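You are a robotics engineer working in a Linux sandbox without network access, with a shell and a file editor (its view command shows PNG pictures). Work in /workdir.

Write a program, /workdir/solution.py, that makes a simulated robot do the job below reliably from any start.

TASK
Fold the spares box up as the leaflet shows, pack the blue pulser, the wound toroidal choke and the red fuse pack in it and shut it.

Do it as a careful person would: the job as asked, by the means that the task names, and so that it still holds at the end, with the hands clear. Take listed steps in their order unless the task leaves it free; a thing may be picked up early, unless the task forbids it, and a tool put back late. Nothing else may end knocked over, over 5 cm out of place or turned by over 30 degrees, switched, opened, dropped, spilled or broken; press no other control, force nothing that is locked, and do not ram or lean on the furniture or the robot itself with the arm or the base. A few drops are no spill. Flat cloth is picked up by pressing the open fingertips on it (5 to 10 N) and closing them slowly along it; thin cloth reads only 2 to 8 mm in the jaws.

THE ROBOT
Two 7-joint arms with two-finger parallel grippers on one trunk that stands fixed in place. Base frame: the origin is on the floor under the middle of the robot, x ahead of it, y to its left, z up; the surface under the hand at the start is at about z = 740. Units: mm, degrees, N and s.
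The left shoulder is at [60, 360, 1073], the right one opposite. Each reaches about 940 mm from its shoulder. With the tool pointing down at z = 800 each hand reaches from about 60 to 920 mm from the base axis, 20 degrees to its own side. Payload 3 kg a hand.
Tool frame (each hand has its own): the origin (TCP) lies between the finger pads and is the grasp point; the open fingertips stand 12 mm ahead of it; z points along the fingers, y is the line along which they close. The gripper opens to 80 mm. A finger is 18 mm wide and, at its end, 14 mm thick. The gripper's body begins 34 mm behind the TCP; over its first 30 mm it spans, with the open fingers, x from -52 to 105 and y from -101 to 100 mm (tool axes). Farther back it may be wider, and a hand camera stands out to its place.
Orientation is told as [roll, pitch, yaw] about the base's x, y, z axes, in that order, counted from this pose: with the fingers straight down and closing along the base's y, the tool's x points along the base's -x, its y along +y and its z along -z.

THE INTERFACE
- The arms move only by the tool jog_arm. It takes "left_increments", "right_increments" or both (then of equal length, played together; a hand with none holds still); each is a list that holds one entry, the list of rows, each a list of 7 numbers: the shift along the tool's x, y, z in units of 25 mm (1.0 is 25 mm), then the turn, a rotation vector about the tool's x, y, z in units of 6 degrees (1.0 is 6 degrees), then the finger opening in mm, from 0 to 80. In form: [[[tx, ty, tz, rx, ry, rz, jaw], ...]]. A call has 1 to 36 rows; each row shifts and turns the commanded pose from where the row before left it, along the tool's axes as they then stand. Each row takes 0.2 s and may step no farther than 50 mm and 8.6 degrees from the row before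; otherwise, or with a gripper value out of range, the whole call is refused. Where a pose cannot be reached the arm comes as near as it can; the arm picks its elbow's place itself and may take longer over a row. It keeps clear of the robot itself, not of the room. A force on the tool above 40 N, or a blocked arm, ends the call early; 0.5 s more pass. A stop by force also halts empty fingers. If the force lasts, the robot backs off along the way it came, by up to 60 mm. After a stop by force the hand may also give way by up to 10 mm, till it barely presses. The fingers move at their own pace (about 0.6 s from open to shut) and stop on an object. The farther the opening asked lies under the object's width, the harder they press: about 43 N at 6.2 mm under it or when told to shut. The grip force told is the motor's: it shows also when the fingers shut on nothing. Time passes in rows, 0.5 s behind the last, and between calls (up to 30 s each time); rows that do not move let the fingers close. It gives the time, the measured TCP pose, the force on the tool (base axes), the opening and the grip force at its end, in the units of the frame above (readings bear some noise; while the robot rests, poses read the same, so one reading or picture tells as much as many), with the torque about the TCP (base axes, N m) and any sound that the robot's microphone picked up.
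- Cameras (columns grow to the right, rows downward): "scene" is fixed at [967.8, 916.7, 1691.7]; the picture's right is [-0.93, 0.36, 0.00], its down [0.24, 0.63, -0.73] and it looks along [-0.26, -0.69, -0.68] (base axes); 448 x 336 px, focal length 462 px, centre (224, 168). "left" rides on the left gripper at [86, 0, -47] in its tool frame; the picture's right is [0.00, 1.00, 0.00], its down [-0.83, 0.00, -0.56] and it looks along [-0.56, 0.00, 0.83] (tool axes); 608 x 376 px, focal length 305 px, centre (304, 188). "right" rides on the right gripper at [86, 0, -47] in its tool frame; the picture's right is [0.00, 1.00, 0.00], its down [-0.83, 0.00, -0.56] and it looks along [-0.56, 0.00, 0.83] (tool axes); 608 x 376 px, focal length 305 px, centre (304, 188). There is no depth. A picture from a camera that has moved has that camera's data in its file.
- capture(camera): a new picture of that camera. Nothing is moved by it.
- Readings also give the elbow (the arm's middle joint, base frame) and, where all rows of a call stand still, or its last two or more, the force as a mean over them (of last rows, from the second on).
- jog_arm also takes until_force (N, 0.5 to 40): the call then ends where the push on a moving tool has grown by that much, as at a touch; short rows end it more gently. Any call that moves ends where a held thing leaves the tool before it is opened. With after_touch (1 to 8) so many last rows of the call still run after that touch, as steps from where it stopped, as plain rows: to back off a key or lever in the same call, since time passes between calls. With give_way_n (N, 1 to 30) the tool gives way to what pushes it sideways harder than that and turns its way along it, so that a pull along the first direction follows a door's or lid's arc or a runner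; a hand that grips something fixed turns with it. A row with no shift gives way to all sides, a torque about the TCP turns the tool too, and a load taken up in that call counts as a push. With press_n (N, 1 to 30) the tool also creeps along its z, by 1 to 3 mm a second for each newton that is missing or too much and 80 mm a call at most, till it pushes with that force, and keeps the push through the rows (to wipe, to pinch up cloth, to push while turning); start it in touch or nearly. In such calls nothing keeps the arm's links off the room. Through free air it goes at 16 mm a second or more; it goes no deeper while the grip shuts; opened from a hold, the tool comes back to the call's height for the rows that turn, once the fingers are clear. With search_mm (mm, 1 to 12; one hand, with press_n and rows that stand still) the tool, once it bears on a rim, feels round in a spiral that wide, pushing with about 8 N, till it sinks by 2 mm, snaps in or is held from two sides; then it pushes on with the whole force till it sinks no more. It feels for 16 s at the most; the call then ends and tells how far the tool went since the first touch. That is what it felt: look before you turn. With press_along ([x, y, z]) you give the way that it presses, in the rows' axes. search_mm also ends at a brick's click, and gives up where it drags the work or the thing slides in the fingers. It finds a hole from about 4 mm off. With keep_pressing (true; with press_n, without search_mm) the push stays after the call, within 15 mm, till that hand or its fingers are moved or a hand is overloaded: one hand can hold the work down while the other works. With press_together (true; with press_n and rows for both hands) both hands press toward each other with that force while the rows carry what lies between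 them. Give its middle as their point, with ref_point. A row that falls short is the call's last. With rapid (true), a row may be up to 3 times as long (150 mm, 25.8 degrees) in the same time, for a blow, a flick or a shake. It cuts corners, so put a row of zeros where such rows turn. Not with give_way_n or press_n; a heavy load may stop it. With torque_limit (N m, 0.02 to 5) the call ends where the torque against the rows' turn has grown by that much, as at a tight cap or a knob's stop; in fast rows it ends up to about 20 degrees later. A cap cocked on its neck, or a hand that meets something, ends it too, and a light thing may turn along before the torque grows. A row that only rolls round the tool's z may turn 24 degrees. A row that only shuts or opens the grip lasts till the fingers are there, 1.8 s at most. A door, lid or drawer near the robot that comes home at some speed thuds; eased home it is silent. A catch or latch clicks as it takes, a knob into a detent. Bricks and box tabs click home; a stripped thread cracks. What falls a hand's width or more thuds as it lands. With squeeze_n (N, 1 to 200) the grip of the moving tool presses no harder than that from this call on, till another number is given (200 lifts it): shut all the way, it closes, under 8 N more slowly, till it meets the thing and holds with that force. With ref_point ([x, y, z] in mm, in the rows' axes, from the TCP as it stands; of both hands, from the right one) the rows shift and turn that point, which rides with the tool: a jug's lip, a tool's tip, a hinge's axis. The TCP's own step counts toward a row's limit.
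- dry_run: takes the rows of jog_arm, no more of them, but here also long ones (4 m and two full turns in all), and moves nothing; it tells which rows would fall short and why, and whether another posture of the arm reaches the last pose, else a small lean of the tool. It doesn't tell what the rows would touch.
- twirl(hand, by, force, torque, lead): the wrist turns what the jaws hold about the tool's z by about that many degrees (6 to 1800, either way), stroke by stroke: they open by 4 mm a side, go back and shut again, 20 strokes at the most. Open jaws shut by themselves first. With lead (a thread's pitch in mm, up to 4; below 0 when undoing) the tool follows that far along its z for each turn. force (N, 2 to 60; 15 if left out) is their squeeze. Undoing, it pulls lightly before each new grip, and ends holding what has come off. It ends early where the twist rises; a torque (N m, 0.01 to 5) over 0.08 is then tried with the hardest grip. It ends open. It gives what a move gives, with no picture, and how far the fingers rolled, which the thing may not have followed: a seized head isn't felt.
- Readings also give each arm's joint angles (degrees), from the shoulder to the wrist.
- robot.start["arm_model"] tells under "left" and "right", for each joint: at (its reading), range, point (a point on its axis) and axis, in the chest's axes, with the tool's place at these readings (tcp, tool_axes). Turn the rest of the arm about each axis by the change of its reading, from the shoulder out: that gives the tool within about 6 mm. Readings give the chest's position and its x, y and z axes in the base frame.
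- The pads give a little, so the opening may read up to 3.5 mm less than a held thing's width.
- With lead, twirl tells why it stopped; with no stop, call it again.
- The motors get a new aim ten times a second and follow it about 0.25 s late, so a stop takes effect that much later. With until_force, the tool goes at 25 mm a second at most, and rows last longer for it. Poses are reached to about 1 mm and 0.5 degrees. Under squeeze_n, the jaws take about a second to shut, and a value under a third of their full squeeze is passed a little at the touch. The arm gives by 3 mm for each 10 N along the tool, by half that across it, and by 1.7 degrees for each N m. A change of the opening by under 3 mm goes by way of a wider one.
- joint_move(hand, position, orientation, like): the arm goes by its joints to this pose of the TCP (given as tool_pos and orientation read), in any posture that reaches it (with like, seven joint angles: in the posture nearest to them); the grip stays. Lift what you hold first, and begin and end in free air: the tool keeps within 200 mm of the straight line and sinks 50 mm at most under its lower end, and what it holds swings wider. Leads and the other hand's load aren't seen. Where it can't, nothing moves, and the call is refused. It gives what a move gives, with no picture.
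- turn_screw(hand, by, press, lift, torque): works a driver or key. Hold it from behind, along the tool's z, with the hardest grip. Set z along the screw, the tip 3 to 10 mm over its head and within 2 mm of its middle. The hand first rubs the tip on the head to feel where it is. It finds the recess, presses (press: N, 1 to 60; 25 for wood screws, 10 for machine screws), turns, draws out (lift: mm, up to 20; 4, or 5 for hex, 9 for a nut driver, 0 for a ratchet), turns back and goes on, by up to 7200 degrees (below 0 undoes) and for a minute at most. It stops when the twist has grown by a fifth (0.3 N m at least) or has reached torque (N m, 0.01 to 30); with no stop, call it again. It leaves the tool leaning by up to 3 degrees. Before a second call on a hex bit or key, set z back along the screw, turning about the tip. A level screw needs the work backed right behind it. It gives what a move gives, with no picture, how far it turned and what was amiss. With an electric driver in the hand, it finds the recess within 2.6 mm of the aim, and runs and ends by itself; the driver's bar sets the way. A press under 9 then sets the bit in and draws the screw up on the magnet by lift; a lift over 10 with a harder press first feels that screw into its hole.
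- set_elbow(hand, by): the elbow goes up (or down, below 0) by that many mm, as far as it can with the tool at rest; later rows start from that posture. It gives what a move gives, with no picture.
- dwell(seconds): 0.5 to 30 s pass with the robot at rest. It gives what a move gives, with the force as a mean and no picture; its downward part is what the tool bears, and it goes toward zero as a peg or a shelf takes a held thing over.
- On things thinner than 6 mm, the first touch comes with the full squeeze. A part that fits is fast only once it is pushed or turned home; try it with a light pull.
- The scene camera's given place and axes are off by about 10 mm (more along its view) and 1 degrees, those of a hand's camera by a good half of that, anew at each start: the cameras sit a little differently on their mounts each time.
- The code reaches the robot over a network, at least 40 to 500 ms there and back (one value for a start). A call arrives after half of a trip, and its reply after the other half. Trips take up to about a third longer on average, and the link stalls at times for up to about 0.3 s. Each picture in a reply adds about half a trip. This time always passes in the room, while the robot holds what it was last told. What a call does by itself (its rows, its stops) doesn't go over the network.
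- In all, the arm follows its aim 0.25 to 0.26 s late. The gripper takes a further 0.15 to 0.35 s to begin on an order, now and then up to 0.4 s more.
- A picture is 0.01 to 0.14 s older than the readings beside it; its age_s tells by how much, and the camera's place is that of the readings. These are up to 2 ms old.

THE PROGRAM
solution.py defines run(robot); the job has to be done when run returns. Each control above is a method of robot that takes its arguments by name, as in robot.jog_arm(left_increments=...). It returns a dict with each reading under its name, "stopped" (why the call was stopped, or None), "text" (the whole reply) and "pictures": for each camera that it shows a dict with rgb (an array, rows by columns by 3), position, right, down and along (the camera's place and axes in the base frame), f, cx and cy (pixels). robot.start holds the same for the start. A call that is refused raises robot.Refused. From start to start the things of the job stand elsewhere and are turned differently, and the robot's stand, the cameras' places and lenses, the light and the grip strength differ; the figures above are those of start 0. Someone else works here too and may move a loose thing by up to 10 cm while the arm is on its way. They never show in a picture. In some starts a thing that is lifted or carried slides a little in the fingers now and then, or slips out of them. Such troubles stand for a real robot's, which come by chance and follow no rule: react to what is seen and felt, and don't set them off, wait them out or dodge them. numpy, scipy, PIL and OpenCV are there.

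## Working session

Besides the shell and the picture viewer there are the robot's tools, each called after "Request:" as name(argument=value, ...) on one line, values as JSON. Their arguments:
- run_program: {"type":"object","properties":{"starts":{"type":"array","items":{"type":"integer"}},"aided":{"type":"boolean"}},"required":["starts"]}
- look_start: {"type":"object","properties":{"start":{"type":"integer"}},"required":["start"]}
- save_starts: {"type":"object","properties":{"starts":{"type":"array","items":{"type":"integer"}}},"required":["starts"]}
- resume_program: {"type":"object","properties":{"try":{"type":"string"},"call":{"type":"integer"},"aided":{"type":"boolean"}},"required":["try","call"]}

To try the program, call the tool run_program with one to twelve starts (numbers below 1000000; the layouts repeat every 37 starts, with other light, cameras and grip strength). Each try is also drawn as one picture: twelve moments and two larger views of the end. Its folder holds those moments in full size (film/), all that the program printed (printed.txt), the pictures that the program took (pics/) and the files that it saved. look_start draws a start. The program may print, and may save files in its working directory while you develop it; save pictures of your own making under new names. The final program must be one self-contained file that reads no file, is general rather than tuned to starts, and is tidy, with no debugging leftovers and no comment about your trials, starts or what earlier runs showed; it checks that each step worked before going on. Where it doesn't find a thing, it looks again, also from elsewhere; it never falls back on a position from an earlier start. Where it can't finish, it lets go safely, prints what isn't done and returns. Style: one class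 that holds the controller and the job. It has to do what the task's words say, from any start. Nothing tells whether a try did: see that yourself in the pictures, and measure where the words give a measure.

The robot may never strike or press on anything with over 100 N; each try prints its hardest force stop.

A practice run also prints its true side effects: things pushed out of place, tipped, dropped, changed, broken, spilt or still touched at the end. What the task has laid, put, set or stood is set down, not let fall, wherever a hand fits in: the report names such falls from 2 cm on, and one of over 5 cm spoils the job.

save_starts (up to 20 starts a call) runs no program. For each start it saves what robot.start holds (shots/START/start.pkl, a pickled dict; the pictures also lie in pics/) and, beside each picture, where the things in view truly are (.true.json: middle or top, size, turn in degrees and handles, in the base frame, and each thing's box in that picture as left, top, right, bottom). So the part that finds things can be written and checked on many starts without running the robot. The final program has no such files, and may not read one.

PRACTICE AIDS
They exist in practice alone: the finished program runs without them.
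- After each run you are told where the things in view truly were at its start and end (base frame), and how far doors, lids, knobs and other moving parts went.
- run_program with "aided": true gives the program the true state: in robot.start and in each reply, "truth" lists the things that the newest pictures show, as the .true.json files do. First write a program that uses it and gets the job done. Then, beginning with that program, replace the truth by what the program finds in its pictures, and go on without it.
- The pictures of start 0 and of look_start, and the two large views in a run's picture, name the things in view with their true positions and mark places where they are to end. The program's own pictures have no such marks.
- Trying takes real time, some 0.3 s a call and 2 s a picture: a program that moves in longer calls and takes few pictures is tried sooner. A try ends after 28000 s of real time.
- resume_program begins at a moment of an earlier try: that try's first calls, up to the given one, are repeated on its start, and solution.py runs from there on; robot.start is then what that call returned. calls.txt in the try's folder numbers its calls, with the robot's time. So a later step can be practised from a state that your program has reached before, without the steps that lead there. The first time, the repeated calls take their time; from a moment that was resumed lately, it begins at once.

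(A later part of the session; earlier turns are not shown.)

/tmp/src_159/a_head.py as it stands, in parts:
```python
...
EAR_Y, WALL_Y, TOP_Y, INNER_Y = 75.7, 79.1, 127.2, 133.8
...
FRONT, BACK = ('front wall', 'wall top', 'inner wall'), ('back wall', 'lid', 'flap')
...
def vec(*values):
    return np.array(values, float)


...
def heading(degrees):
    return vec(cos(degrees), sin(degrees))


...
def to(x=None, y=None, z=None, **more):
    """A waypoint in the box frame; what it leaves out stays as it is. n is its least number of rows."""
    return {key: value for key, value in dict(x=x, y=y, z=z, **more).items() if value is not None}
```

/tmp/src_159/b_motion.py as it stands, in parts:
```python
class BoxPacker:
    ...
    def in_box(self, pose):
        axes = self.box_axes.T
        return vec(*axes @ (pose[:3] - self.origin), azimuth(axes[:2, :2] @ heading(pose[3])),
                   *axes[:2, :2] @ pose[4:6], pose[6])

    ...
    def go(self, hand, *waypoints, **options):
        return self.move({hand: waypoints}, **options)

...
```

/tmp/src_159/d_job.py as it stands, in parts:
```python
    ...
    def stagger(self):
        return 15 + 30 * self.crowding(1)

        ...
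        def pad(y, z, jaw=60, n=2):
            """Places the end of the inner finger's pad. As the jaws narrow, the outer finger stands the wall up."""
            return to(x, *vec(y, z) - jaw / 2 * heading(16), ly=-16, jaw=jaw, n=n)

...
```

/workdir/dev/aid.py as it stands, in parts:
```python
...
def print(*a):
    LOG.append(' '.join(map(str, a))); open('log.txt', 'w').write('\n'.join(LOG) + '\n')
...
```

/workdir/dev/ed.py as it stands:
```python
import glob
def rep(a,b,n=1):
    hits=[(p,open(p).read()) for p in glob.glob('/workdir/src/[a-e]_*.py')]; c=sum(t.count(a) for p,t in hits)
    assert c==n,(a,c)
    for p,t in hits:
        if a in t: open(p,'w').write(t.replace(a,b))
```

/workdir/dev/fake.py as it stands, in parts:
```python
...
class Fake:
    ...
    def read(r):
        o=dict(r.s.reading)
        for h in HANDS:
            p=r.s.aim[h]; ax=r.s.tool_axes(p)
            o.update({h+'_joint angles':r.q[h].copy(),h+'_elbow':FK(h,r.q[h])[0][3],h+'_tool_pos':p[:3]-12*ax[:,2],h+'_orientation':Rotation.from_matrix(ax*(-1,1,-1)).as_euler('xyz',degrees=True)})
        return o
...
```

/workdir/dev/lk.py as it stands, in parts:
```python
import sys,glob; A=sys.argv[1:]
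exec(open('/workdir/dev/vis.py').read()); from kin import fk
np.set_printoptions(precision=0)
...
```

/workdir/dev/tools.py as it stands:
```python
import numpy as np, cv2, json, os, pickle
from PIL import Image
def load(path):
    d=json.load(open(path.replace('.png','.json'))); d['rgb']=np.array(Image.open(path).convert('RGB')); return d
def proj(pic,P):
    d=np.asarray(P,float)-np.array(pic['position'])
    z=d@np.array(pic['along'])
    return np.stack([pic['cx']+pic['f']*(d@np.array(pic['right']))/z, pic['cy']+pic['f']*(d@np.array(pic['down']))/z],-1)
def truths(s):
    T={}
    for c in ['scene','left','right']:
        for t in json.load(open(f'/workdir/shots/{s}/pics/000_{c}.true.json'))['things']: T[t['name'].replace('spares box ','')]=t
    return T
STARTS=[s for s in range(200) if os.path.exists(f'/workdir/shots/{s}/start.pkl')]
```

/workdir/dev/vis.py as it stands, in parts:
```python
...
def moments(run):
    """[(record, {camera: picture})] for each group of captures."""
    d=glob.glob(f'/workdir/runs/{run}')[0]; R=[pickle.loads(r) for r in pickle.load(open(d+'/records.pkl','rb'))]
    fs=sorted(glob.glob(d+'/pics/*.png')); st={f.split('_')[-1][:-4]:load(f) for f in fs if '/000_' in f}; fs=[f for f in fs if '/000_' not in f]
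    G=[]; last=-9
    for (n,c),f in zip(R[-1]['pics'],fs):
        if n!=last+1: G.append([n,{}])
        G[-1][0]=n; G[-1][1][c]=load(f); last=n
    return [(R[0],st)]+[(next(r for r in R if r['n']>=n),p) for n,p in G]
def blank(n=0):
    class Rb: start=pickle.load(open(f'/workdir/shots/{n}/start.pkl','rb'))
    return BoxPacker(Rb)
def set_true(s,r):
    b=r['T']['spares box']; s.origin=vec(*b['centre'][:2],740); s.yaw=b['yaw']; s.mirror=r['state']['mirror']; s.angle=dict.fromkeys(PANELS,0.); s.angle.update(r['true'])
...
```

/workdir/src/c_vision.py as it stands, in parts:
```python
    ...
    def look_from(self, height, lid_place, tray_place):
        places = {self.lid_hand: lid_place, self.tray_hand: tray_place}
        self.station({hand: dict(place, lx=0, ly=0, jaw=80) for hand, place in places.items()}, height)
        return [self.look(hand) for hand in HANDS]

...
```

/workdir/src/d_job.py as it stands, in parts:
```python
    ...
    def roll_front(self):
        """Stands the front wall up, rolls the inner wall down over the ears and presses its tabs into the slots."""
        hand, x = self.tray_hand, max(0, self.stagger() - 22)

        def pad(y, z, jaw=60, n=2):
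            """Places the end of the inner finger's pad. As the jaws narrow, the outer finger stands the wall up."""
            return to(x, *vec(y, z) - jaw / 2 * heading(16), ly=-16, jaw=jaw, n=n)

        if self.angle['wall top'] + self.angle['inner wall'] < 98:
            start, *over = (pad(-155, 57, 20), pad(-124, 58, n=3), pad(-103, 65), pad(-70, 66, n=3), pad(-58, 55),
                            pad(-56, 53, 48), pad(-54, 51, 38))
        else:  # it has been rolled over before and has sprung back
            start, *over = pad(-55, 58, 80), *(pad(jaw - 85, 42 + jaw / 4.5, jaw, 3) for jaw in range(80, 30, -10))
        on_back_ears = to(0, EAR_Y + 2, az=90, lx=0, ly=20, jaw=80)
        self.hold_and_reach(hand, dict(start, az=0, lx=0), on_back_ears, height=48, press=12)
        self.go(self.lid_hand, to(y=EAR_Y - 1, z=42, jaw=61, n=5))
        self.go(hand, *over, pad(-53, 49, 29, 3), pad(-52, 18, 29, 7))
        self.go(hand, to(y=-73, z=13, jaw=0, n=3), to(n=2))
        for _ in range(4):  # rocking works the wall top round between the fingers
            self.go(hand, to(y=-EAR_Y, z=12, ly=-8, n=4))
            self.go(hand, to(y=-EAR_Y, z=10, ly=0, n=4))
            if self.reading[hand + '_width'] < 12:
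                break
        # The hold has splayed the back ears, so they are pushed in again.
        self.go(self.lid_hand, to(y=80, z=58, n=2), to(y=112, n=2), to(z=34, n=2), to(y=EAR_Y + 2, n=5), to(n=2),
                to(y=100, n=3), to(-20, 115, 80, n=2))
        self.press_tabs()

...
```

Request:
resume_program(try="160_start506", call=112, aided=true)

```text
start 506: the program ran to its end; ended at 307 s after 11 calls; force stops 0; side effects: kitbox front is still touched; kitbox inner is still touched; kitbox right back ear is still touched; kitbox left back ear is still touched; picture: runs/162_start506/film.png
truly, at the start (base frame, mm): spares box middle [541.0, -37.0, 741.0], turned -80.0 degrees; blue pulser middle [769.0, -202.0, 750.0], turned -125.0 degrees; spares box inside top [542.0, -37.0, 743.0], turned -80.0 degrees; wound toroidal choke middle [679.0, -194.0, 750.0], turned -137.0 degrees; red fuse pack middle [263.0, -281.0, 750.0], turned -46.0 degrees; leaflet middle [531.0, -387.0, 873.0], turned 176.0 degrees; spares box left back ear middle [624.0, 84.0, 741.0], turned to 0.0 degrees (shut 90.0, open 0.0); spares box left side middle [523.0, 67.0, 741.0], turned to 0.0 degrees (shut 90.0, open 0.0); spares box left lid wing middle [726.0, 91.0, 741.0], turned to 0.0 degrees (shut 90.0, open 0.0); spares box back wall middle [642.0, -20.0, 741.0], turned to -0.0 degrees (shut 90.0, open 0.0); spares box left front ear middle [420.0, 50.0, 741.0], turned to -0.0 degrees (shut 90.0, open 0.0); spares box lid middle [739.0, -4.0, 741.0], turned to 0.0 degrees (shut 90.0, open 0.0); spares box right front ear middle [455.0, -159.0, 741.0], turned to -0.0 degrees (shut 90.0, open 0.0); spares box front wall middle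 [439.0, -54.0, 741.0], turned to -0.0 degrees (shut 90.0, open 0.0); spares box right back ear middle [659.0, -124.0, 741.0], turned to 0.0 degrees (shut 90.0, open 0.0); spares box right side middle [558.0, -141.0, 741.0], turned to 0.0 degrees (shut 90.0, open 0.0)
truly, at the end (base frame, mm): spares box middle [550.0, -39.0, 741.0], turned -79.0 degrees; blue pulser middle [769.0, -202.0, 750.0], turned -125.0 degrees; spares box inside top [552.0, -39.0, 743.0], turned -79.0 degrees; wound toroidal choke middle [679.0, -194.0, 750.0], turned -137.0 degrees; red fuse pack middle [263.0, -281.0, 750.0], turned -46.0 degrees; spares box front wall middle [472.0, -54.0, 766.0], turned to 89.7 degrees (shut 90.0, open 0.0); spares box inner wall middle [486.0, -51.0, 777.0], turned to 137.9 degrees (shut 90.0, open 0.0); spares box wall top middle [473.0, -54.0, 793.0], turned to 7.9 degrees (shut 90.0, open 0.0); spares box right front ear middle [485.0, -104.0, 766.0], turned to 89.6 degrees (shut 90.0, open 0.0); spares box back wall middle [652.0, -20.0, 741.0], turned to 0.1 degrees (shut 90.0, open 0.0); spares box right back ear middle [632.0, -79.0, 765.0], turned to 95.9 degrees (shut 90.0, open 0.0); spares box left back ear middle [611.0, 29.0, 766.0], turned to 97.6 degrees (shut 90.0, open 0.0); spares box right side middle [565.0, -119.0, 766.0], turned to 89.9 degrees (shut 90.0, open 0.0); spares box left side middle [535.0, 41.0, 766.0], turned to 89.4 degrees (shut 90.0, open 0.0); spares box lid middle [748.0, -2.0, 742.0], turned to -0.1 degrees (shut 90.0, open 0.0); spares box left lid wing middle [733.0, 93.0, 742.0], turned to 0.2 degrees (shut 90.0, open 0.0)
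truly, parts that move: spares box left back ear turns from 90 (shut) to 0 (open) degrees: 0 at the start, -53.1 to 97.6 on the way, 97.6 at the end; spares box left side turns from 90 (shut) to 0 (open) degrees: 0 at the start, 0 to 153.3 on the way, 89.4 at the end; spares box left lid wing turns from 90 (shut) to 0 (open) degrees: 0 at the start, 0 to 0.2 on the way, 0.2 at the end; spares box back wall turns from 90 (shut) to 0 (open) degrees: -0 at the start, -0.1 to 0.1 on the way, 0.1 at the end; spares box left front ear turns from 90 (shut) to 0 (open) degrees: -0 at the start, -53.1 to 94.6 on the way, 89.6 at the end; spares box lid turns from 90 (shut) to 0 (open) degrees: 0 at the start, -0.1 to 0.6 on the way, -0.1 at the end; spares box right front ear turns from 90 (shut) to 0 (open) degrees: -0 at the start, -55.7 to 92.4 on the way, 89.6 at the end; spares box front wall turns from 90 (shut) to 0 (open) degrees: -0 at the start, -0.2 to 90.5 on the way, 89.7 at the end
```

```bash
cd /workdir && cat > dev/RF <<'E'
#!/usr/bin/env python3
"""RF glob: the inner wall's edge against the inner pad's end in each call."""
exec(open('/workdir/dev/vis.py').read())
for d in sorted(glob.glob('/workdir/runs/'+sys.argv[1])):
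    s=blank()
    for r in map(pickle.loads,pickle.load(open(d+'/records.pkl','rb'))):
        if 'inner wall' not in r['true']: continue
        set_true(s,r); a=s.angle; B=s.in_box(r['meas'][r['state']['tray_hand']]); f,w,i=(a[k] for k in FRONT)
        top=vec(-WALL_Y,1.5)+48.1*heading(180-f); h=top+6.6*heading(180-f-w); u=heading(180-f-w-i); tip=h+46.2*u
        ax=heading(-B[5]); p=B[1:3]+B[6]/2*ax; o=B[1:3]-B[6]/2*ax
        print(f"#{r['n']} FW{f:.0f} WT{w:.0f} IW{i:.0f} w{B[6]:.0f} pad{p.round()} outer{o.round()} hinge{h.round()} tip{tip.round()} overlap{(tip-p)@u:.0f} up{(tip-p)@heading(90-B[5]):.0f}".replace('. ',' ').replace('.]',']'))
E
chmod +x dev/RF; dev/RF '162_*'
```

```text
#113 FW44 WT2 IW72 w60 pad[-121   60] outer[-179   43] hinge[-118   39] tip[-97  80] overlap29 up13
#114 FW59 WT3 IW72 w60 pad[-101   68] outer[-158   51] hinge[-107   49] tip[-75  82] overlap28 up6
#115 FW70 WT3 IW74 w60 pad[-84  69] outer[-142   52] hinge[-98  53] tip[-59  78] overlap27 up2
#116 FW74 WT4 IW78 w60 pad[-68  69] outer[-126   52] hinge[-93  54] tip[-51  73] overlap17 up-1
#117 FW75 WT5 IW86 w60 pad[-62  63] outer[-120   47] hinge[-92  55] tip[-47  65] overlap15 up-3
#118 FW78 WT6 IW95 w60 pad[-55  57] outer[-113   41] hinge[-90  55] tip[-44  56] overlap12 up-5
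#119 FW73 WT6 IW101 w48 pad[-53  56] outer[-99  42] hinge[-94  54] tip[-48  54] overlap5 up-3
#120 FW79 WT6 IW101 w38 pad[-51  54] outer[-88  43] hinge[-89  55] tip[-43  51] overlap9 up-5
#121 FW90 WT5 IW97 w30 pad[-51  52] outer[-80  44] hinge[-78  56] tip[-33  46] overlap19 up-11
#122 FW90 WT8 IW116 w29 pad[-53  41] outer[-80  33] hinge[-78  56] tip[-40  31] overlap17 up-14
#123 FW90 WT8 IW138 w29 pad[-52  21] outer[-81  12] hinge[-78  56] tip[-52  18] overlap2 up-2
```

```bash
cd /workdir && cat > /tmp/st.txt <<'E'
h=s.tray_hand; x=max(0, s.stagger() - 22); pad=lambda y,z,jaw=60,n=2: to(x, *vec(y, z) - jaw / 2 * heading(16), ly=-16, jaw=jaw, n=n); [s.go(h,*p) for p in ((pad(-124, 58, n=3), pad(-103, 65), pad(-70, 66, n=3)), (pad(-65,60),), (pad(-63, 56,50,3),), (pad(-60, 53, 42,3),), (pad(-56, 51, 35,3),), (pad(-53, 49, 29, 3),), (pad(-52, 18, 29, 7),))]
E
dev/mk "$(cat /tmp/st.txt)" Logged 160_start506 112
```

```text
(no output)
```

Request:
resume_program(try="160_start506", call=112, aided=true)

```text
start 506: the program ran to its end; ended at 303 s after 7 calls; force stops 0; side effects: kitbox front is still touched; kitbox inner is still touched; kitbox right back ear is still touched; kitbox left back ear is still touched; picture: runs/163_start506/film.png
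truly, at the start (base frame, mm): spares box middle [541.0, -37.0, 741.0], turned -80.0 degrees; blue pulser middle [769.0, -202.0, 750.0], turned -125.0 degrees; spares box inside top [542.0, -37.0, 743.0], turned -80.0 degrees; wound toroidal choke middle [679.0, -194.0, 750.0], turned -137.0 degrees; red fuse pack middle [263.0, -281.0, 750.0], turned -46.0 degrees; leaflet middle [531.0, -387.0, 873.0], turned 176.0 degrees; spares box left back ear middle [624.0, 84.0, 741.0], turned to 0.0 degrees (shut 90.0, open 0.0); spares box left side middle [523.0, 67.0, 741.0], turned to 0.0 degrees (shut 90.0, open 0.0); spares box left lid wing middle [726.0, 91.0, 741.0], turned to 0.0 degrees (shut 90.0, open 0.0); spares box back wall middle [642.0, -20.0, 741.0], turned to -0.0 degrees (shut 90.0, open 0.0); spares box left front ear middle [420.0, 50.0, 741.0], turned to -0.0 degrees (shut 90.0, open 0.0); spares box lid middle [739.0, -4.0, 741.0], turned to 0.0 degrees (shut 90.0, open 0.0); spares box right front ear middle [455.0, -159.0, 741.0], turned to -0.0 degrees (shut 90.0, open 0.0); spares box front wall middle [439.0, -54.0, 741.0], turned to -0.0 degrees (shut 90.0, open 0.0); spares box right back ear middle [659.0, -124.0, 741.0], turned to 0.0 degrees (shut 90.0, open 0.0); spares box right side middle [558.0, -141.0, 741.0], turned to 0.0 degrees (shut 90.0, open 0.0)
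truly, at the end (base frame, mm): spares box middle [551.0, -38.0, 741.0], turned -79.0 degrees; blue pulser middle [769.0, -202.0, 750.0], turned -125.0 degrees; spares box inside top [553.0, -38.0, 743.0], turned -79.0 degrees; wound toroidal choke middle [679.0, -194.0, 750.0], turned -137.0 degrees; red fuse pack middle [263.0, -281.0, 750.0], turned -46.0 degrees; spares box front wall middle [473.0, -53.0, 766.0], turned to 89.7 degrees (shut 90.0, open 0.0); spares box inner wall middle [487.0, -50.0, 777.0], turned to 136.9 degrees (shut 90.0, open 0.0); spares box wall top middle [474.0, -53.0, 793.0], turned to 9.4 degrees (shut 90.0, open 0.0); spares box right front ear middle [486.0, -104.0, 766.0], turned to 89.6 degrees (shut 90.0, open 0.0); spares box back wall middle [653.0, -19.0, 741.0], turned to 0.1 degrees (shut 90.0, open 0.0); spares box right back ear middle [633.0, -79.0, 766.0], turned to 96.4 degrees (shut 90.0, open 0.0); spares box left back ear middle [612.0, 29.0, 766.0], turned to 98.3 degrees (shut 90.0, open 0.0); spares box left front ear middle [467.0, -1.0, 766.0], turned to 89.6 degrees (shut 90.0, open 0.0); spares box right side middle [566.0, -119.0, 766.0], turned to 89.4 degrees (shut 90.0, open 0.0); spares box left side middle [536.0, 42.0, 766.0], turned to 89.4 degrees (shut 90.0, open 0.0); spares box lid middle [749.0, -1.0, 742.0], turned to -0.0 degrees (shut 90.0, open 0.0)
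truly, parts that move: spares box left back ear turns from 90 (shut) to 0 (open) degrees: 0 at the start, 0 to 98.3 on the way, 98.3 at the end; spares box left side turns from 90 (shut) to 0 (open) degrees: 0 at the start, 0 to 89.4 on the way, 89.4 at the end; spares box left lid wing turns from 90 (shut) to 0 (open) degrees: 0 at the start, 0 to 0 on the way, 0 at the end; spares box back wall turns from 90 (shut) to 0 (open) degrees: -0 at the start, -0 to 0.1 on the way, 0.1 at the end; spares box left front ear turns from 90 (shut) to 0 (open) degrees: -0 at the start, -0 to 90 on the way, 89.6 at the end; spares box lid turns from 90 (shut) to 0 (open) degrees: 0 at the start, -0.1 to 0 on the way, -0 at the end; spares box right front ear turns from 90 (shut) to 0 (open) degrees: -0 at the start, -0 to 90 on the way, 89.6 at the end; spares box front wall turns from 90 (shut) to 0 (open) degrees: -0 at the start, -0 to 90.5 on the way, 89.7 at the end
```

```bash
cd /workdir && dev/RF '163_*'
```

```text
#113 FW76 WT4 IW78 w60 pad[-66  69] outer[-124   52] hinge[-92  55] tip[-49  72] overlap17 up-1
#114 FW75 WT5 IW88 w60 pad[-62  63] outer[-120   46] hinge[-93  54] tip[-48  64] overlap14 up-3
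#115 FW74 WT5 IW95 w50 pad[-60  59] outer[-108   45] hinge[-94  54] tip[-48  59] overlap12 up-4
#116 FW72 WT6 IW101 w42 pad[-57  56] outer[-98  44] hinge[-95  54] tip[-49  54] overlap8 up-4
#117 FW80 WT6 IW100 w36 pad[-53  54] outer[-88  44] hinge[-88  56] tip[-42  51] overlap12 up-6
#118 FW90 WT5 IW97 w30 pad[-51  52] outer[-80  44] hinge[-78  56] tip[-33  46] overlap19 up-11
#119 FW90 WT9 IW137 w29 pad[-52  21] outer[-80  12] hinge[-78  56] tip[-52  18] overlap2 up-3
```

```bash
cd /workdir && cat > /tmp/st.txt <<'E'
h=s.tray_hand; x=max(0, s.stagger() - 22); pad=lambda y,z,jaw=60,n=2: to(x, *vec(y, z) - jaw / 2 * heading(16), ly=-16, jaw=jaw, n=n); [s.go(h,*p) for p in ((pad(-124, 58, n=3), pad(-103, 65), pad(-70, 66, n=3), pad(-66,59), pad(-65, 56,48,3),), (pad(-63, 53, 38,3),), (pad(-59, 51, 31,3),), (pad(-53, 49, 29, 3),), (pad(-52, 18, 29, 7),))]
E
dev/mk "$(cat /tmp/st.txt)" Logged 160_start506 112
```

```text
(no output)
```

Request:
resume_program(try="160_start506", call=112, aided=true)

```text
start 506: the program ran to its end; ended at 301 s after 5 calls; force stops 0; side effects: kitbox front is still touched; kitbox inner is still touched; kitbox right back ear is still touched; kitbox left back ear is still touched; picture: runs/164_start506/film.png
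truly, at the start (base frame, mm): spares box middle [541.0, -37.0, 741.0], turned -80.0 degrees; blue pulser middle [769.0, -202.0, 750.0], turned -125.0 degrees; spares box inside top [542.0, -37.0, 743.0], turned -80.0 degrees; wound toroidal choke middle [679.0, -194.0, 750.0], turned -137.0 degrees; red fuse pack middle [263.0, -281.0, 750.0], turned -46.0 degrees; leaflet middle [531.0, -387.0, 873.0], turned 176.0 degrees; spares box left back ear middle [624.0, 84.0, 741.0], turned to 0.0 degrees (shut 90.0, open 0.0); spares box left side middle [523.0, 67.0, 741.0], turned to 0.0 degrees (shut 90.0, open 0.0); spares box left lid wing middle [726.0, 91.0, 741.0], turned to 0.0 degrees (shut 90.0, open 0.0); spares box back wall middle [642.0, -20.0, 741.0], turned to -0.0 degrees (shut 90.0, open 0.0); spares box left front ear middle [420.0, 50.0, 741.0], turned to -0.0 degrees (shut 90.0, open 0.0); spares box lid middle [739.0, -4.0, 741.0], turned to 0.0 degrees (shut 90.0, open 0.0); spares box right front ear middle [455.0, -159.0, 741.0], turned to -0.0 degrees (shut 90.0, open 0.0); spares box front wall middle [439.0, -54.0, 741.0], turned to -0.0 degrees (shut 90.0, open 0.0); spares box right back ear middle [659.0, -124.0, 741.0], turned to 0.0 degrees (shut 90.0, open 0.0); spares box right side middle [558.0, -141.0, 741.0], turned to 0.0 degrees (shut 90.0, open 0.0)
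truly, at the end (base frame, mm): spares box middle [550.0, -38.0, 741.0], turned -79.0 degrees; blue pulser middle [769.0, -202.0, 750.0], turned -125.0 degrees; spares box inside top [551.0, -38.0, 743.0], turned -79.0 degrees; wound toroidal choke middle [679.0, -194.0, 750.0], turned -137.0 degrees; red fuse pack middle [263.0, -281.0, 750.0], turned -46.0 degrees; spares box inner wall middle [486.0, -50.0, 777.0], turned to 136.3 degrees (shut 90.0, open 0.0); spares box front wall middle [472.0, -53.0, 766.0], turned to 90.1 degrees (shut 90.0, open 0.0); spares box wall top middle [473.0, -53.0, 793.0], turned to 9.1 degrees (shut 90.0, open 0.0); spares box right front ear middle [485.0, -104.0, 766.0], turned to 89.7 degrees (shut 90.0, open 0.0); spares box back wall middle [651.0, -19.0, 741.0], turned to 0.1 degrees (shut 90.0, open 0.0); spares box right back ear middle [632.0, -79.0, 766.0], turned to 93.7 degrees (shut 90.0, open 0.0); spares box left back ear middle [611.0, 29.0, 766.0], turned to 95.8 degrees (shut 90.0, open 0.0); spares box left front ear middle [465.0, -1.0, 766.0], turned to 89.7 degrees (shut 90.0, open 0.0); spares box right side middle [565.0, -119.0, 766.0], turned to 89.2 degrees (shut 90.0, open 0.0); spares box left side middle [535.0, 42.0, 766.0], turned to 89.1 degrees (shut 90.0, open 0.0); spares box lid middle [748.0, -1.0, 742.0], turned to -0.1 degrees (shut 90.0, open 0.0)
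truly, parts that move: spares box left back ear turns from 90 (shut) to 0 (open) degrees: 0 at the start, 0 to 95.8 on the way, 95.8 at the end; spares box left side turns from 90 (shut) to 0 (open) degrees: 0 at the start, 0 to 89.1 on the way, 89.1 at the end; spares box left lid wing turns from 90 (shut) to 0 (open) degrees: 0 at the start, 0 to 0 on the way, 0 at the end; spares box back wall turns from 90 (shut) to 0 (open) degrees: -0 at the start, -0 to 0.1 on the way, 0.1 at the end; spares box left front ear turns from 90 (shut) to 0 (open) degrees: -0 at the start, -0 to 90 on the way, 89.7 at the end; spares box lid turns from 90 (shut) to 0 (open) degrees: 0 at the start, -0.1 to 0 on the way, -0.1 at the end; spares box right front ear turns from 90 (shut) to 0 (open) degrees: -0 at the start, -0 to 90 on the way, 89.7 at the end; spares box front wall turns from 90 (shut) to 0 (open) degrees: -0 at the start, -0 to 90.5 on the way, 90.1 at the end
```

```bash
cd /workdir && dev/RF '164_*'
```

```text
#113 FW73 WT5 IW95 w48 pad[-62  60] outer[-108   46] hinge[-94  54] tip[-48  59] overlap14 up-4
#114 FW72 WT6 IW100 w38 pad[-61  57] outer[-97  46] hinge[-95  54] tip[-49  55] overlap12 up-5
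#115 FW82 WT5 IW98 w32 pad[-56  55] outer[-86  46] hinge[-86  56] tip[-40  52] overlap16 up-8
#116 FW90 WT5 IW96 w29 pad[-51  52] outer[-80  44] hinge[-78  56] tip[-33  47] overlap19 up-11
#117 FW90 WT9 IW136 w30 pad[-53  22] outer[-82  13] hinge[-78  56] tip[-52  18] overlap3 up-4
```

```bash
cd /workdir && python3 - <<'E'
exec(open('/workdir/dev/ed.py').read())
rep("""pad(-70, 66, n=3), pad(-58, 55),
                            pad(-56, 53, 48), pad(-54, 51, 38))""","""pad(-70, 66, n=3), pad(-66, 59),
                            pad(-65, 56, 48, 3), pad(-63, 53, 38, 3), pad(-59, 51, 31, 3))""")
E
cat > /tmp/st.txt <<'E'
h=s.tray_hand; x=max(0, s.stagger() - 22); pad=lambda y,z,jaw=60,n=2: to(x, *vec(y, z) - jaw / 2 * heading(16), ly=-16, jaw=jaw, n=n); [s.go(h,p) for p in (to(), *(pad(jaw - 85, 42 + jaw / 4.5, jaw, 3) for jaw in range(80, 30, -10)), pad(-53, 49, 29, 3), pad(-52.5,38,29,3), pad(-52, 18, 29, 5))]
E
dev/mk "$(cat /tmp/st.txt)" Logged 160_start506 145
```

```text
(no output)
```

Request:
resume_program(try="160_start506", call=145, aided=true)

```text
start 506: the program ran to its end; ended at 388 s after 11 calls; force stops 3, the hardest at 47 N; side effects: kitbox front is still touched; kitbox roll is still touched; kitbox inner is still touched; kitbox right back ear is still touched; kitbox left back ear is still touched; picture: runs/165_start506/film.png
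truly, at the start (base frame, mm): spares box middle [541.0, -37.0, 741.0], turned -80.0 degrees; blue pulser middle [769.0, -202.0, 750.0], turned -125.0 degrees; spares box inside top [542.0, -37.0, 743.0], turned -80.0 degrees; wound toroidal choke middle [679.0, -194.0, 750.0], turned -137.0 degrees; red fuse pack middle [263.0, -281.0, 750.0], turned -46.0 degrees; leaflet middle [531.0, -387.0, 873.0], turned 176.0 degrees; spares box left back ear middle [624.0, 84.0, 741.0], turned to 0.0 degrees (shut 90.0, open 0.0); spares box left side middle [523.0, 67.0, 741.0], turned to 0.0 degrees (shut 90.0, open 0.0); spares box left lid wing middle [726.0, 91.0, 741.0], turned to 0.0 degrees (shut 90.0, open 0.0); spares box back wall middle [642.0, -20.0, 741.0], turned to -0.0 degrees (shut 90.0, open 0.0); spares box left front ear middle [420.0, 50.0, 741.0], turned to -0.0 degrees (shut 90.0, open 0.0); spares box lid middle [739.0, -4.0, 741.0], turned to 0.0 degrees (shut 90.0, open 0.0); spares box right front ear middle [455.0, -159.0, 741.0], turned to -0.0 degrees (shut 90.0, open 0.0); spares box front wall middle [439.0, -54.0, 741.0], turned to -0.0 degrees (shut 90.0, open 0.0); spares box right back ear middle [659.0, -124.0, 741.0], turned to 0.0 degrees (shut 90.0, open 0.0); spares box right side middle [558.0, -141.0, 741.0], turned to 0.0 degrees (shut 90.0, open 0.0)
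truly, at the end (base frame, mm): spares box middle [568.0, -38.0, 741.0], turned -80.0 degrees; blue pulser middle [769.0, -202.0, 750.0], turned -125.0 degrees; spares box inside top [570.0, -38.0, 743.0], turned -80.0 degrees; wound toroidal choke middle [679.0, -194.0, 750.0], turned -137.0 degrees; red fuse pack middle [263.0, -281.0, 750.0], turned -46.0 degrees; spares box inner wall middle [485.0, -53.0, 789.0], turned to 131.1 degrees (shut 90.0, open 0.0); spares box front wall middle [478.0, -54.0, 762.0], turned to 59.5 degrees (shut 90.0, open 0.0); spares box wall top middle [464.0, -57.0, 785.0], turned to -12.4 degrees (shut 90.0, open 0.0); spares box right front ear middle [503.0, -102.0, 765.0], turned to 89.7 degrees (shut 90.0, open 0.0); spares box left back ear middle [618.0, 30.0, 765.0], turned to 123.1 degrees (shut 90.0, open 0.0); spares box right back ear middle [643.0, -81.0, 765.0], turned to 111.2 degrees (shut 90.0, open 0.0); spares box back wall middle [670.0, -20.0, 741.0], turned to 0.0 degrees (shut 90.0, open 0.0); spares box left front ear middle [484.0, -1.0, 765.0], turned to 89.8 degrees (shut 90.0, open 0.0); spares box left side middle [554.0, 41.0, 766.0], turned to 91.8 degrees (shut 90.0, open 0.0); spares box right side middle [582.0, -118.0, 766.0], turned to 91.9 degrees (shut 90.0, open 0.0); spares box lid middle [766.0, -2.0, 742.0], turned to -0.0 degrees (shut 90.0, open 0.0)
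truly, parts that move: spares box left back ear turns from 90 (shut) to 0 (open) degrees: 0 at the start, 0 to 123.1 on the way, 123.1 at the end; spares box left side turns from 90 (shut) to 0 (open) degrees: 0 at the start, 0 to 92 on the way, 91.8 at the end; spares box left lid wing turns from 90 (shut) to 0 (open) degrees: 0 at the start, 0 to 0.2 on the way, 0.2 at the end; spares box back wall turns from 90 (shut) to 0 (open) degrees: -0 at the start, -2.7 to 1.9 on the way, 0 at the end; spares box left front ear turns from 90 (shut) to 0 (open) degrees: -0 at the start, -0 to 90.2 on the way, 89.8 at the end; spares box lid turns from 90 (shut) to 0 (open) degrees: 0 at the start, -2.4 to 0.2 on the way, -0 at the end; spares box right front ear turns from 90 (shut) to 0 (open) degrees: -0 at the start, -0 to 90.1 on the way, 89.7 at the end; spares box front wall turns from 90 (shut) to 0 (open) degrees: -0 at the start, -0 to 90.6 on the way, 59.5 at the end
```

```bash
cd /workdir && dev/RF '165_*'; sed 's/  */ /g; s/\[ /[/g' runs/165_start506/log.txt | cut -c1-175
```

```text
#146 FW51 WT9 IW84 w80 pad[-53  57] outer[-129   35] hinge[-112   45] tip[-75  71] overlap-9 up20
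#147 FW88 WT9 IW84 w80 pad[-5 59] outer[-82  37] hinge[-80  56] tip[-34  55] overlap-29 up5
#148 FW84 WT9 IW84 w70 pad[-17  58] outer[-84  38] hinge[-84  56] tip[-38  58] overlap-21 up7
#149 FW83 WT9 IW84 w60 pad[-26  55] outer[-84  38] hinge[-85  56] tip[-38  59] overlap-12 up7
#150 FW81 WT9 IW94 w49 pad[-39  52] outer[-86  38] hinge[-87  56] tip[-41  53] overlap-1 up1
#151 FW67 WT3 IW102 w46 pad[-49  51] outer[-94  38] hinge[-100   52] tip[-54  58] overlap-3 up9
#152 FW64 WT2 IW105 w46 pad[-52  51] outer[-96  38] hinge[-103   51] tip[-57  57] overlap-4 up8
#153 FW64 WT-4 IW118 w44 pad[-55  41] outer[-98  29] hinge[-103   51] tip[-57  53] overlap-2 up11
#154 FW60 WT-12 IW131 w42 pad[-59  38] outer[-99  26] hinge[-108   48] tip[-61  49] overlap-2 up11
#155 FW60 WT-12 IW131 w42 pad[-59  38] outer[-99  26] hinge[-108   48] tip[-62  49] overlap-3 up12
#156 FW60 WT-12 IW131 w42 pad[-59  38] outer[-99  26] hinge[-108   48] tip[-62  49] overlap-2 up12
#146 run t371 B[16.3 -92.1 46.2] F[0 0 0] w80 | box=[1 -1]-0t0 LS=92 RS=92 LF=89 RF=88 LB=94 RB=92 FW=51 WT=9 IW=84 el=2 er=-2
#147 run t373 B[15.5 -42.5 47.7] F[0 -2 0] w80 | box=[2 1]-0t0 RF=90 LB=96 RB=94 FW=88
#148 run t374 B[16.1 -47.2 47.7] F[0 -2 -1] w70 | box=[2 3]-0t1 LB=100 RB=98 FW=84
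#149 run t375 B[16.5 -51.9 46.7] F[1 -2 0] w60 | 
#150 run t377 B[16.8 -57.3 45.2] F[1 -2 -1] w49 | box=[2 5]1t1 LB=103 RB=101 FW=81 IW=94
#151 run t379 B[16.4 -62.4 44.2] F[1 -2 0] w46 | box=[2 9]-0t1 LB=111 RB=105 FW=67 WT=3 IW=102 BW=2
#152 run t380 B[16.3 -64.9 44.2] F[0 -1 0] w46 | box=[2 9]-0t2 FW=64 IW=105
#153 run t382 B[16.1 -65.9 35.3] F[1 -2 2] w44 | box=[2 10]-0t0 WT=-4 IW=118 BW=0
#154 run t383 B[16.2 -63.8 32.2] F[0 -2 1] w42 | box=[2 15]-0t0 LB=118 RB=107 FW=60 WT=-12 IW=131 // stopped in row 5 (right hand): t
#155 run t386 B[16.2 -63.3 31.9] F[0 -2 4] w42 A[-1.5 76.5 45.1] F[-1 0 3] w61 | LB=120 RB=109 // stopped in row 6 (right hand): t
#156 run t388 B[16.2 -62.7 31.8] F[0 -1 2] w42 A[-0.3 75.9 44.5] F[-2 1 4] w61 | box=[2 16]-0t0 LB=123 RB=111 // stopped in row 6 (right hand): t
29, 3), pad(-52.5,38,29,3), pad(-52, 18, 29, 5))]
 ~~~~^^^^^
 File "solution.py", line 396, in go
 return self.move({hand: waypoints}, **options)
 ~~~~~~~~~^^^^^^^^^^^^^^^^^^^^^^^^^^^^^^
 File "solution.py", line 386, in move
 raise InterruptedError(stop.split(';')[0] or 'a hand could not reach its place')
InterruptedError: stopped in row 6 (right hand): the force on the tool passed its limit at 42 N (the readings are from after the stop)
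```

```bash
cd /workdir && python3 - <<'E'
exec(open('/workdir/dev/ed.py').read())
rep("pad(jaw - 85, 42 + jaw / 4.5, jaw, 3)","pad(jaw - 83, 48 + jaw / 4, jaw, 3)")
E
cat > /tmp/st.txt <<'E'
h=s.tray_hand; x=max(0, s.stagger() - 22); pad=lambda y,z,jaw=60,n=2: to(x, *vec(y, z) - jaw / 2 * heading(16), ly=-16, jaw=jaw, n=n); P=[pad(jaw - 83, 48 + jaw / 4, jaw, 3) for jaw in range(80, 30, -10)]; [s.go(h,*p) for p in (P[:4],P[4:], [pad(-53, 49, 29, 3)], [pad(-52, 18, 29, 7)],[to(y=-73, z=13, jaw=0, n=3), to(n=2)])]
E
dev/mk "$(cat /tmp/st.txt)" Logged 160_start506 145
```

```text
(no output)
```

Request:
resume_program(try="160_start506", call=145, aided=true)

```text
start 506: the program ran to its end; ended at 387 s after 8 calls; force stops 4, the hardest at 44 N; side effects: kitbox front is still touched; kitbox inner is still touched; kitbox right back ear is still touched; kitbox left back ear is still touched; picture: runs/166_start506/film.png
truly, at the start (base frame, mm): spares box middle [541.0, -37.0, 741.0], turned -80.0 degrees; blue pulser middle [769.0, -202.0, 750.0], turned -125.0 degrees; spares box inside top [542.0, -37.0, 743.0], turned -80.0 degrees; wound toroidal choke middle [679.0, -194.0, 750.0], turned -137.0 degrees; red fuse pack middle [263.0, -281.0, 750.0], turned -46.0 degrees; leaflet middle [531.0, -387.0, 873.0], turned 176.0 degrees; spares box left back ear middle [624.0, 84.0, 741.0], turned to 0.0 degrees (shut 90.0, open 0.0); spares box left side middle [523.0, 67.0, 741.0], turned to 0.0 degrees (shut 90.0, open 0.0); spares box left lid wing middle [726.0, 91.0, 741.0], turned to 0.0 degrees (shut 90.0, open 0.0); spares box back wall middle [642.0, -20.0, 741.0], turned to -0.0 degrees (shut 90.0, open 0.0);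 spares box left front ear middle [420.0, 50.0, 741.0], turned to -0.0 degrees (shut 90.0, open 0.0); spares box lid middle [739.0, -4.0, 741.0], turned to 0.0 degrees (shut 90.0, open 0.0); spares box right front ear middle [455.0, -159.0, 741.0], turned to -0.0 degrees (shut 90.0, open 0.0); spares box front wall middle [439.0, -54.0, 741.0], turned to -0.0 degrees (shut 90.0, open 0.0); spares box right back ear middle [659.0, -124.0, 741.0], turned to 0.0 degrees (shut 90.0, open 0.0); spares box right side middle [558.0, -141.0, 741.0], turned to 0.0 degrees (shut 90.0, open 0.0)
truly, at the end (base frame, mm): spares box middle [566.0, -39.0, 742.0], turned -80.0 degrees; blue pulser middle [769.0, -202.0, 750.0], turned -125.0 degrees; spares box inside top [568.0, -39.0, 743.0], turned -80.0 degrees; wound toroidal choke middle [679.0, -194.0, 750.0], turned -137.0 degrees; red fuse pack middle [263.0, -281.0, 750.0], turned -46.0 degrees; spares box inner wall middle [486.0, -53.0, 789.0], turned to 129.5 degrees (shut 90.0, open 0.0); spares box front wall middle [477.0, -54.0, 763.0], turned to 63.0 degrees (shut 90.0, open 0.0); spares box wall top middle [465.0, -57.0, 787.0], turned to -10.9 degrees (shut 90.0, open 0.0); spares box right front ear middle [500.0, -103.0, 765.0], turned to 89.3 degrees (shut 90.0, open 0.0); spares box left back ear middle [618.0, 28.0, 765.0], turned to 119.3 degrees (shut 90.0, open 0.0); spares box right back ear middle [642.0, -82.0, 765.0], turned to 106.5 degrees (shut 90.0, open 0.0); spares box left front ear middle [483.0, -1.0, 765.0], turned to 89.7 degrees (shut 90.0, open 0.0); spares box back wall middle [668.0, -22.0, 741.0], turned to 0.1 degrees (shut 90.0, open 0.0); spares box right side middle [580.0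, -119.0, 766.0], turned to 91.9 degrees (shut 90.0, open 0.0); spares box left side middle [552.0, 40.0, 766.0], turned to 91.9 degrees (shut 90.0, open 0.0); spares box lid middle [764.0, -5.0, 742.0], turned to -0.0 degrees (shut 90.0, open 0.0)
truly, parts that move: spares box left back ear turns from 90 (shut) to 0 (open) degrees: 0 at the start, 0 to 121.8 on the way, 119.3 at the end; spares box left side turns from 90 (shut) to 0 (open) degrees: 0 at the start, 0 to 92 on the way, 91.9 at the end; spares box left lid wing turns from 90 (shut) to 0 (open) degrees: 0 at the start, 0 to 0 on the way, 0 at the end; spares box back wall turns from 90 (shut) to 0 (open) degrees: -0 at the start, -0 to 1 on the way, 0.1 at the end; spares box left front ear turns from 90 (shut) to 0 (open) degrees: -0 at the start, -0 to 90 on the way, 89.7 at the end; spares box lid turns from 90 (shut) to 0 (open) degrees: 0 at the start, -0.1 to 0 on the way, -0 at the end; spares box right front ear turns from 90 (shut) to 0 (open) degrees: -0 at the start, -0 to 90 on the way, 89.3 at the end; spares box front wall turns from 90 (shut) to 0 (open) degrees: -0 at the start, -0 to 82.3 on the way, 63 at the end
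```

```bash
cd /workdir && dev/RF '166_*'; sed 's/  */ /g; s/\[ /[/g' runs/166_start506/log.txt | cut -c1-175
```

```text
#146 FW82 WT9 IW84 w50 pad[-37  60] outer[-86  45] hinge[-85  56] tip[-39  59] overlap-2 up0
#147 FW71 WT-0 IW106 w45 pad[-51  58] outer[-94  45] hinge[-97  53] tip[-51  56] overlap-0 up-1
#148 FW66 WT3 IW109 w45 pad[-56  53] outer[-99  40] hinge[-101   52] tip[-55  53] overlap1 up0
#149 FW64 WT-11 IW129 w42 pad[-55  43] outer[-94  29] hinge[-104   50] tip[-58  48] overlap-3 up6
#150 FW64 WT-8 IW127 w42 pad[-55  39] outer[-95  26] hinge[-104   50] tip[-57  48] overlap-3 up9
#151 FW64 WT-11 IW129 w42 pad[-56  39] outer[-95  26] hinge[-104   50] tip[-58  48] overlap-3 up9
#152 FW64 WT-11 IW129 w42 pad[-56  39] outer[-96  26] hinge[-105   50] tip[-58  48] overlap-2 up10
#153 FW63 WT-11 IW130 w42 pad[-56  39] outer[-96  26] hinge[-105   50] tip[-59  48] overlap-3 up10
#146 run t373 B[16. -55.3 52.5] F[0 -2 -1] w50 | box=[2 6]-0t0 LS=92 RS=92 LF=90 RF=90 LB=106 RB=104 FW=82 WT=9 IW=84 el=2 er=-2
#147 run t375 B[16.1 -61.3 51.3] F[1 -3 1] w45 | box=[3 11]-0t1 LB=113 RB=106 FW=71 WT=0 IW=106
#148 run t377 B[16.4 -66.1 46.7] F[2 -4 7] w45 | box=[3 11]-0t0 FW=66 WT=3 IW=109
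#149 run t379 B[14.7 -59.8 35.6] F[0 0 0] w42 | box=[2 14]-0t1 LB=120 FW=64 WT=-11 IW=129 // stopped in row 7 (right hand): t
#150 run t381 B[15.3 -61. 32.3] F[2 6 39] w42 A[-0. 74.6 44.4] F[-2 1 7] w61 | box=[3 14]-0t0 LB=122 RB=109 WT=-8 IW=127
#151 run t382 B[15.4 -61.1 32.5] F[-1 0 2] w42 | WT=-11 IW=129 // stopped in row 3 (right hand): t
#152 run t385 B[15.4 -61.9 32.2] F[0 0 1] w42 A[0.6 75.4 45.7] F[1 1 2] w61 | LB=119 // stopped in row 8 (right hand): t
#153 run t387 B[15.2 -61.7 32.2] F[1 -1 1] w42 A[0.4 75.4 45.9] F[1 1 2] w61 | RB=107 // stopped in row 6 (right hand): t
 ~~~~^^^^^^
 File "solution.py", line 396, in go
 return self.move({hand: waypoints}, **options)
 ~~~~~~~~~^^^^^^^^^^^^^^^^^^^^^^^^^^^^^^
 File "solution.py", line 386, in move
 raise InterruptedError(stop.split(';')[0] or 'a hand could not reach its place')
InterruptedError: stopped in row 6 (right hand): the force on the tool passed its limit at 43 N (the readings are from after the stop)
```

```bash
cd /workdir && cat > /tmp/st.txt <<'E'
h=s.tray_hand; x=max(0, s.stagger() - 22); pad=lambda y,z,jaw=60,n=2,lean=16: to(x, *vec(y, z) - jaw / 2 * heading(lean), ly=-lean, jaw=jaw, n=n); [s.go(h,*p) for p in ([to(z=90),pad(-88,100,42,4,28)],[pad(-88,57,42,6,28)],[pad(-70,60,40,4,28)], [pad(-52,59,33,6,26)], [pad(-53, 49, 29, 3)], [pad(-52, 18, 29, 7)],[to(y=-73, z=13, jaw=0, n=3), to(n=2)])]
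E
dev/mk "$(cat /tmp/st.txt)" Logged 160_start506 145
```

```text
(no output)
```

Request:
resume_program(try="160_start506", call=145, aided=true)

```text
start 506: the program ran to its end; ended at 384 s after 7 calls; force stops 0; side effects: kitbox front is still touched; kitbox inner is still touched; kitbox right back ear is still touched; kitbox left back ear is still touched; picture: runs/167_start506/film.png
truly, at the start (base frame, mm): spares box middle [541.0, -37.0, 741.0], turned -80.0 degrees; blue pulser middle [769.0, -202.0, 750.0], turned -125.0 degrees; spares box inside top [542.0, -37.0, 743.0], turned -80.0 degrees; wound toroidal choke middle [679.0, -194.0, 750.0], turned -137.0 degrees; red fuse pack middle [263.0, -281.0, 750.0], turned -46.0 degrees; leaflet middle [531.0, -387.0, 873.0], turned 176.0 degrees; spares box left back ear middle [624.0, 84.0, 741.0], turned to 0.0 degrees (shut 90.0, open 0.0); spares box left side middle [523.0, 67.0, 741.0], turned to 0.0 degrees (shut 90.0, open 0.0); spares box left lid wing middle [726.0, 91.0, 741.0], turned to 0.0 degrees (shut 90.0, open 0.0); spares box back wall middle [642.0, -20.0, 741.0], turned to -0.0 degrees (shut 90.0, open 0.0); spares box left front ear middle [420.0, 50.0, 741.0], turned to -0.0 degrees (shut 90.0, open 0.0); spares box lid middle [739.0, -4.0, 741.0], turned to 0.0 degrees (shut 90.0, open 0.0); spares box right front ear middle [455.0, -159.0, 741.0], turned to -0.0 degrees (shut 90.0, open 0.0); spares box front wall middle [439.0, -54.0, 741.0], turned to -0.0 degrees (shut 90.0, open 0.0); spares box right back ear middle [659.0, -124.0, 741.0], turned to 0.0 degrees (shut 90.0, open 0.0); spares box right side middle [558.0, -141.0, 741.0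], turned to 0.0 degrees (shut 90.0, open 0.0)
truly, at the end (base frame, mm): spares box middle [551.0, -41.0, 742.0], turned -80.0 degrees; blue pulser middle [769.0, -202.0, 750.0], turned -125.0 degrees; spares box inside top [553.0, -41.0, 743.0], turned -80.0 degrees; wound toroidal choke middle [679.0, -194.0, 750.0], turned -137.0 degrees; red fuse pack middle [263.0, -281.0, 750.0], turned -46.0 degrees; spares box front wall middle [473.0, -55.0, 766.0], turned to 90.7 degrees (shut 90.0, open 0.0); spares box inner wall middle [482.0, -54.0, 771.0], turned to 129.9 degrees (shut 90.0, open 0.0); spares box wall top middle [476.0, -55.0, 792.0], turned to 40.0 degrees (shut 90.0, open 0.0); spares box right front ear middle [486.0, -105.0, 765.0], turned to 90.2 degrees (shut 90.0, open 0.0); spares box back wall middle [652.0, -23.0, 742.0], turned to -0.2 degrees (shut 90.0, open 0.0); spares box left back ear middle [614.0, 25.0, 765.0], turned to 93.9 degrees (shut 90.0, open 0.0); spares box right back ear middle [634.0, -81.0, 765.0], turned to 92.0 degrees (shut 90.0, open 0.0); spares box left front ear middle [467.0, -4.0, 764.0], turned to 90.2 degrees (shut 90.0, open 0.0); spares box right side middle [565.0, -120.0, 766.0], turned to 92.0 degrees (shut 90.0, open 0.0); spares box left side middle [536.0, 38.0, 766.0], turned to 92.0 degrees (shut 90.0, open 0.0); spares box lid middle [749.0, -5.0, 742.0], turned to 0.1 degrees (shut 90.0, open 0.0)
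truly, parts that move: spares box left back ear turns from 90 (shut) to 0 (open) degrees: 0 at the start, 0 to 97.4 on the way, 93.9 at the end; spares box left side turns from 90 (shut) to 0 (open) degrees: 0 at the start, 0 to 92 on the way, 92 at the end; spares box left lid wing turns from 90 (shut) to 0 (open) degrees: 0 at the start, 0 to 0 on the way, 0 at the end; spares box back wall turns from 90 (shut) to 0 (open) degrees: -0 at the start, -0.3 to 0.2 on the way, -0.2 at the end; spares box left front ear turns from 90 (shut) to 0 (open) degrees: -0 at the start, -0 to 90.2 on the way, 90.2 at the end; spares box lid turns from 90 (shut) to 0 (open) degrees: 0 at the start, -0.1 to 0.1 on the way, 0.1 at the end; spares box right front ear turns from 90 (shut) to 0 (open) degrees: -0 at the start, -0 to 90.2 on the way, 90.2 at the end; spares box front wall turns from 90 (shut) to 0 (open) degrees: -0 at the start, -0 to 90.7 on the way, 90.7 at the end
```

```bash
cd /workdir && dev/RF '167_*'; sed 's/  */ /g; s/\[ /[/g' runs/167_start506/log.txt | cut -c1-175 | head -8
```

```text
#146 FW51 WT9 IW84 w42 pad[-86  99] outer[-123   79] hinge[-112   45] tip[-75  71] overlap-7 up-30
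#147 FW47 WT10 IW100 w42 pad[-86  56] outer[-123   37] hinge[-116   42] tip[-73  60] overlap13 up-3
#148 FW60 WT10 IW99 w40 pad[-68  59] outer[-102   40] hinge[-105   49] tip[-60  59] overlap7 up-4
#149 FW90 WT9 IW85 w33 pad[-51  58] outer[-80  44] hinge[-78  56] tip[-32  53] overlap19 up-13
#150 FW90 WT11 IW102 w29 pad[-53  48] outer[-81  39] hinge[-78  56] tip[-35  38] overlap20 up-14
#151 FW90 WT14 IW134 w30 pad[-52  19] outer[-80  11] hinge[-78  56] tip[-53  17] overlap1 up-2
#152 FW91 WT39 IW130 w16 pad[-64  14] outer[-80  10] hinge[-74  55] tip[-66   9] overlap4 up-4
#146 run t372 B[15.7 -105. 89.1] F[0 0 0] w42 | box=[1 -1]-0t0 LS=92 RS=92 LF=89 RF=88 LB=94 RB=92 FW=51 WT=9 IW=84 el=2 er=-5
#147 run t374 B[16.3 -105.2 46.6] F[0 0 1] w42 | FW=47 IW=100 er=-7
#148 run t376 B[16. -85.8 49.5] F[-1 0 0] w40 | FW=60
#149 run t378 B[16.6 -65.3 51. ] F[0 -2 -1] w33 | box=[2 0]-0t0 RF=90 RB=94 FW=90 IW=85 er=-5
#150 run t380 B[15.9 -65.4 43.5] F[1 -2 0] w29 | box=[2 1]-0t0 LB=96 WT=11 IW=102 er=-1
#151 run t382 B[16. -65. 14.8] F[0 -2 3] w30 | RB=96 WT=14 IW=134
#152 run t384 B[16.1 -73.2 11.9] F[1 0 0] w16 | box=[2 -1]-0t0 LB=94 RB=92 WT=39 IW=130
```

```bash
cd /workdir && python3 - <<'E'
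exec(open('/workdir/dev/ed.py').read())
rep("def pad(y, z, jaw=60, n=2):","def pad(y, z, jaw=60, n=2, lean=16):")
rep("jaw / 2 * heading(16), ly=-16, jaw=jaw","jaw / 2 * heading(lean), ly=-lean, jaw=jaw")
rep("pad(-55, 58, 80), *(pad(jaw - 83, 48 + jaw / 4, jaw, 3) for jaw in range(80, 30, -10))","pad(-88, 56, 40, 2, 28), pad(-72, 59, 36, 4, 28), pad(-52, 59, 33, 6, 26)")
E
dev/mk 's.fold_front()' Logged 160_start506 137
```

```text
(no output)
```

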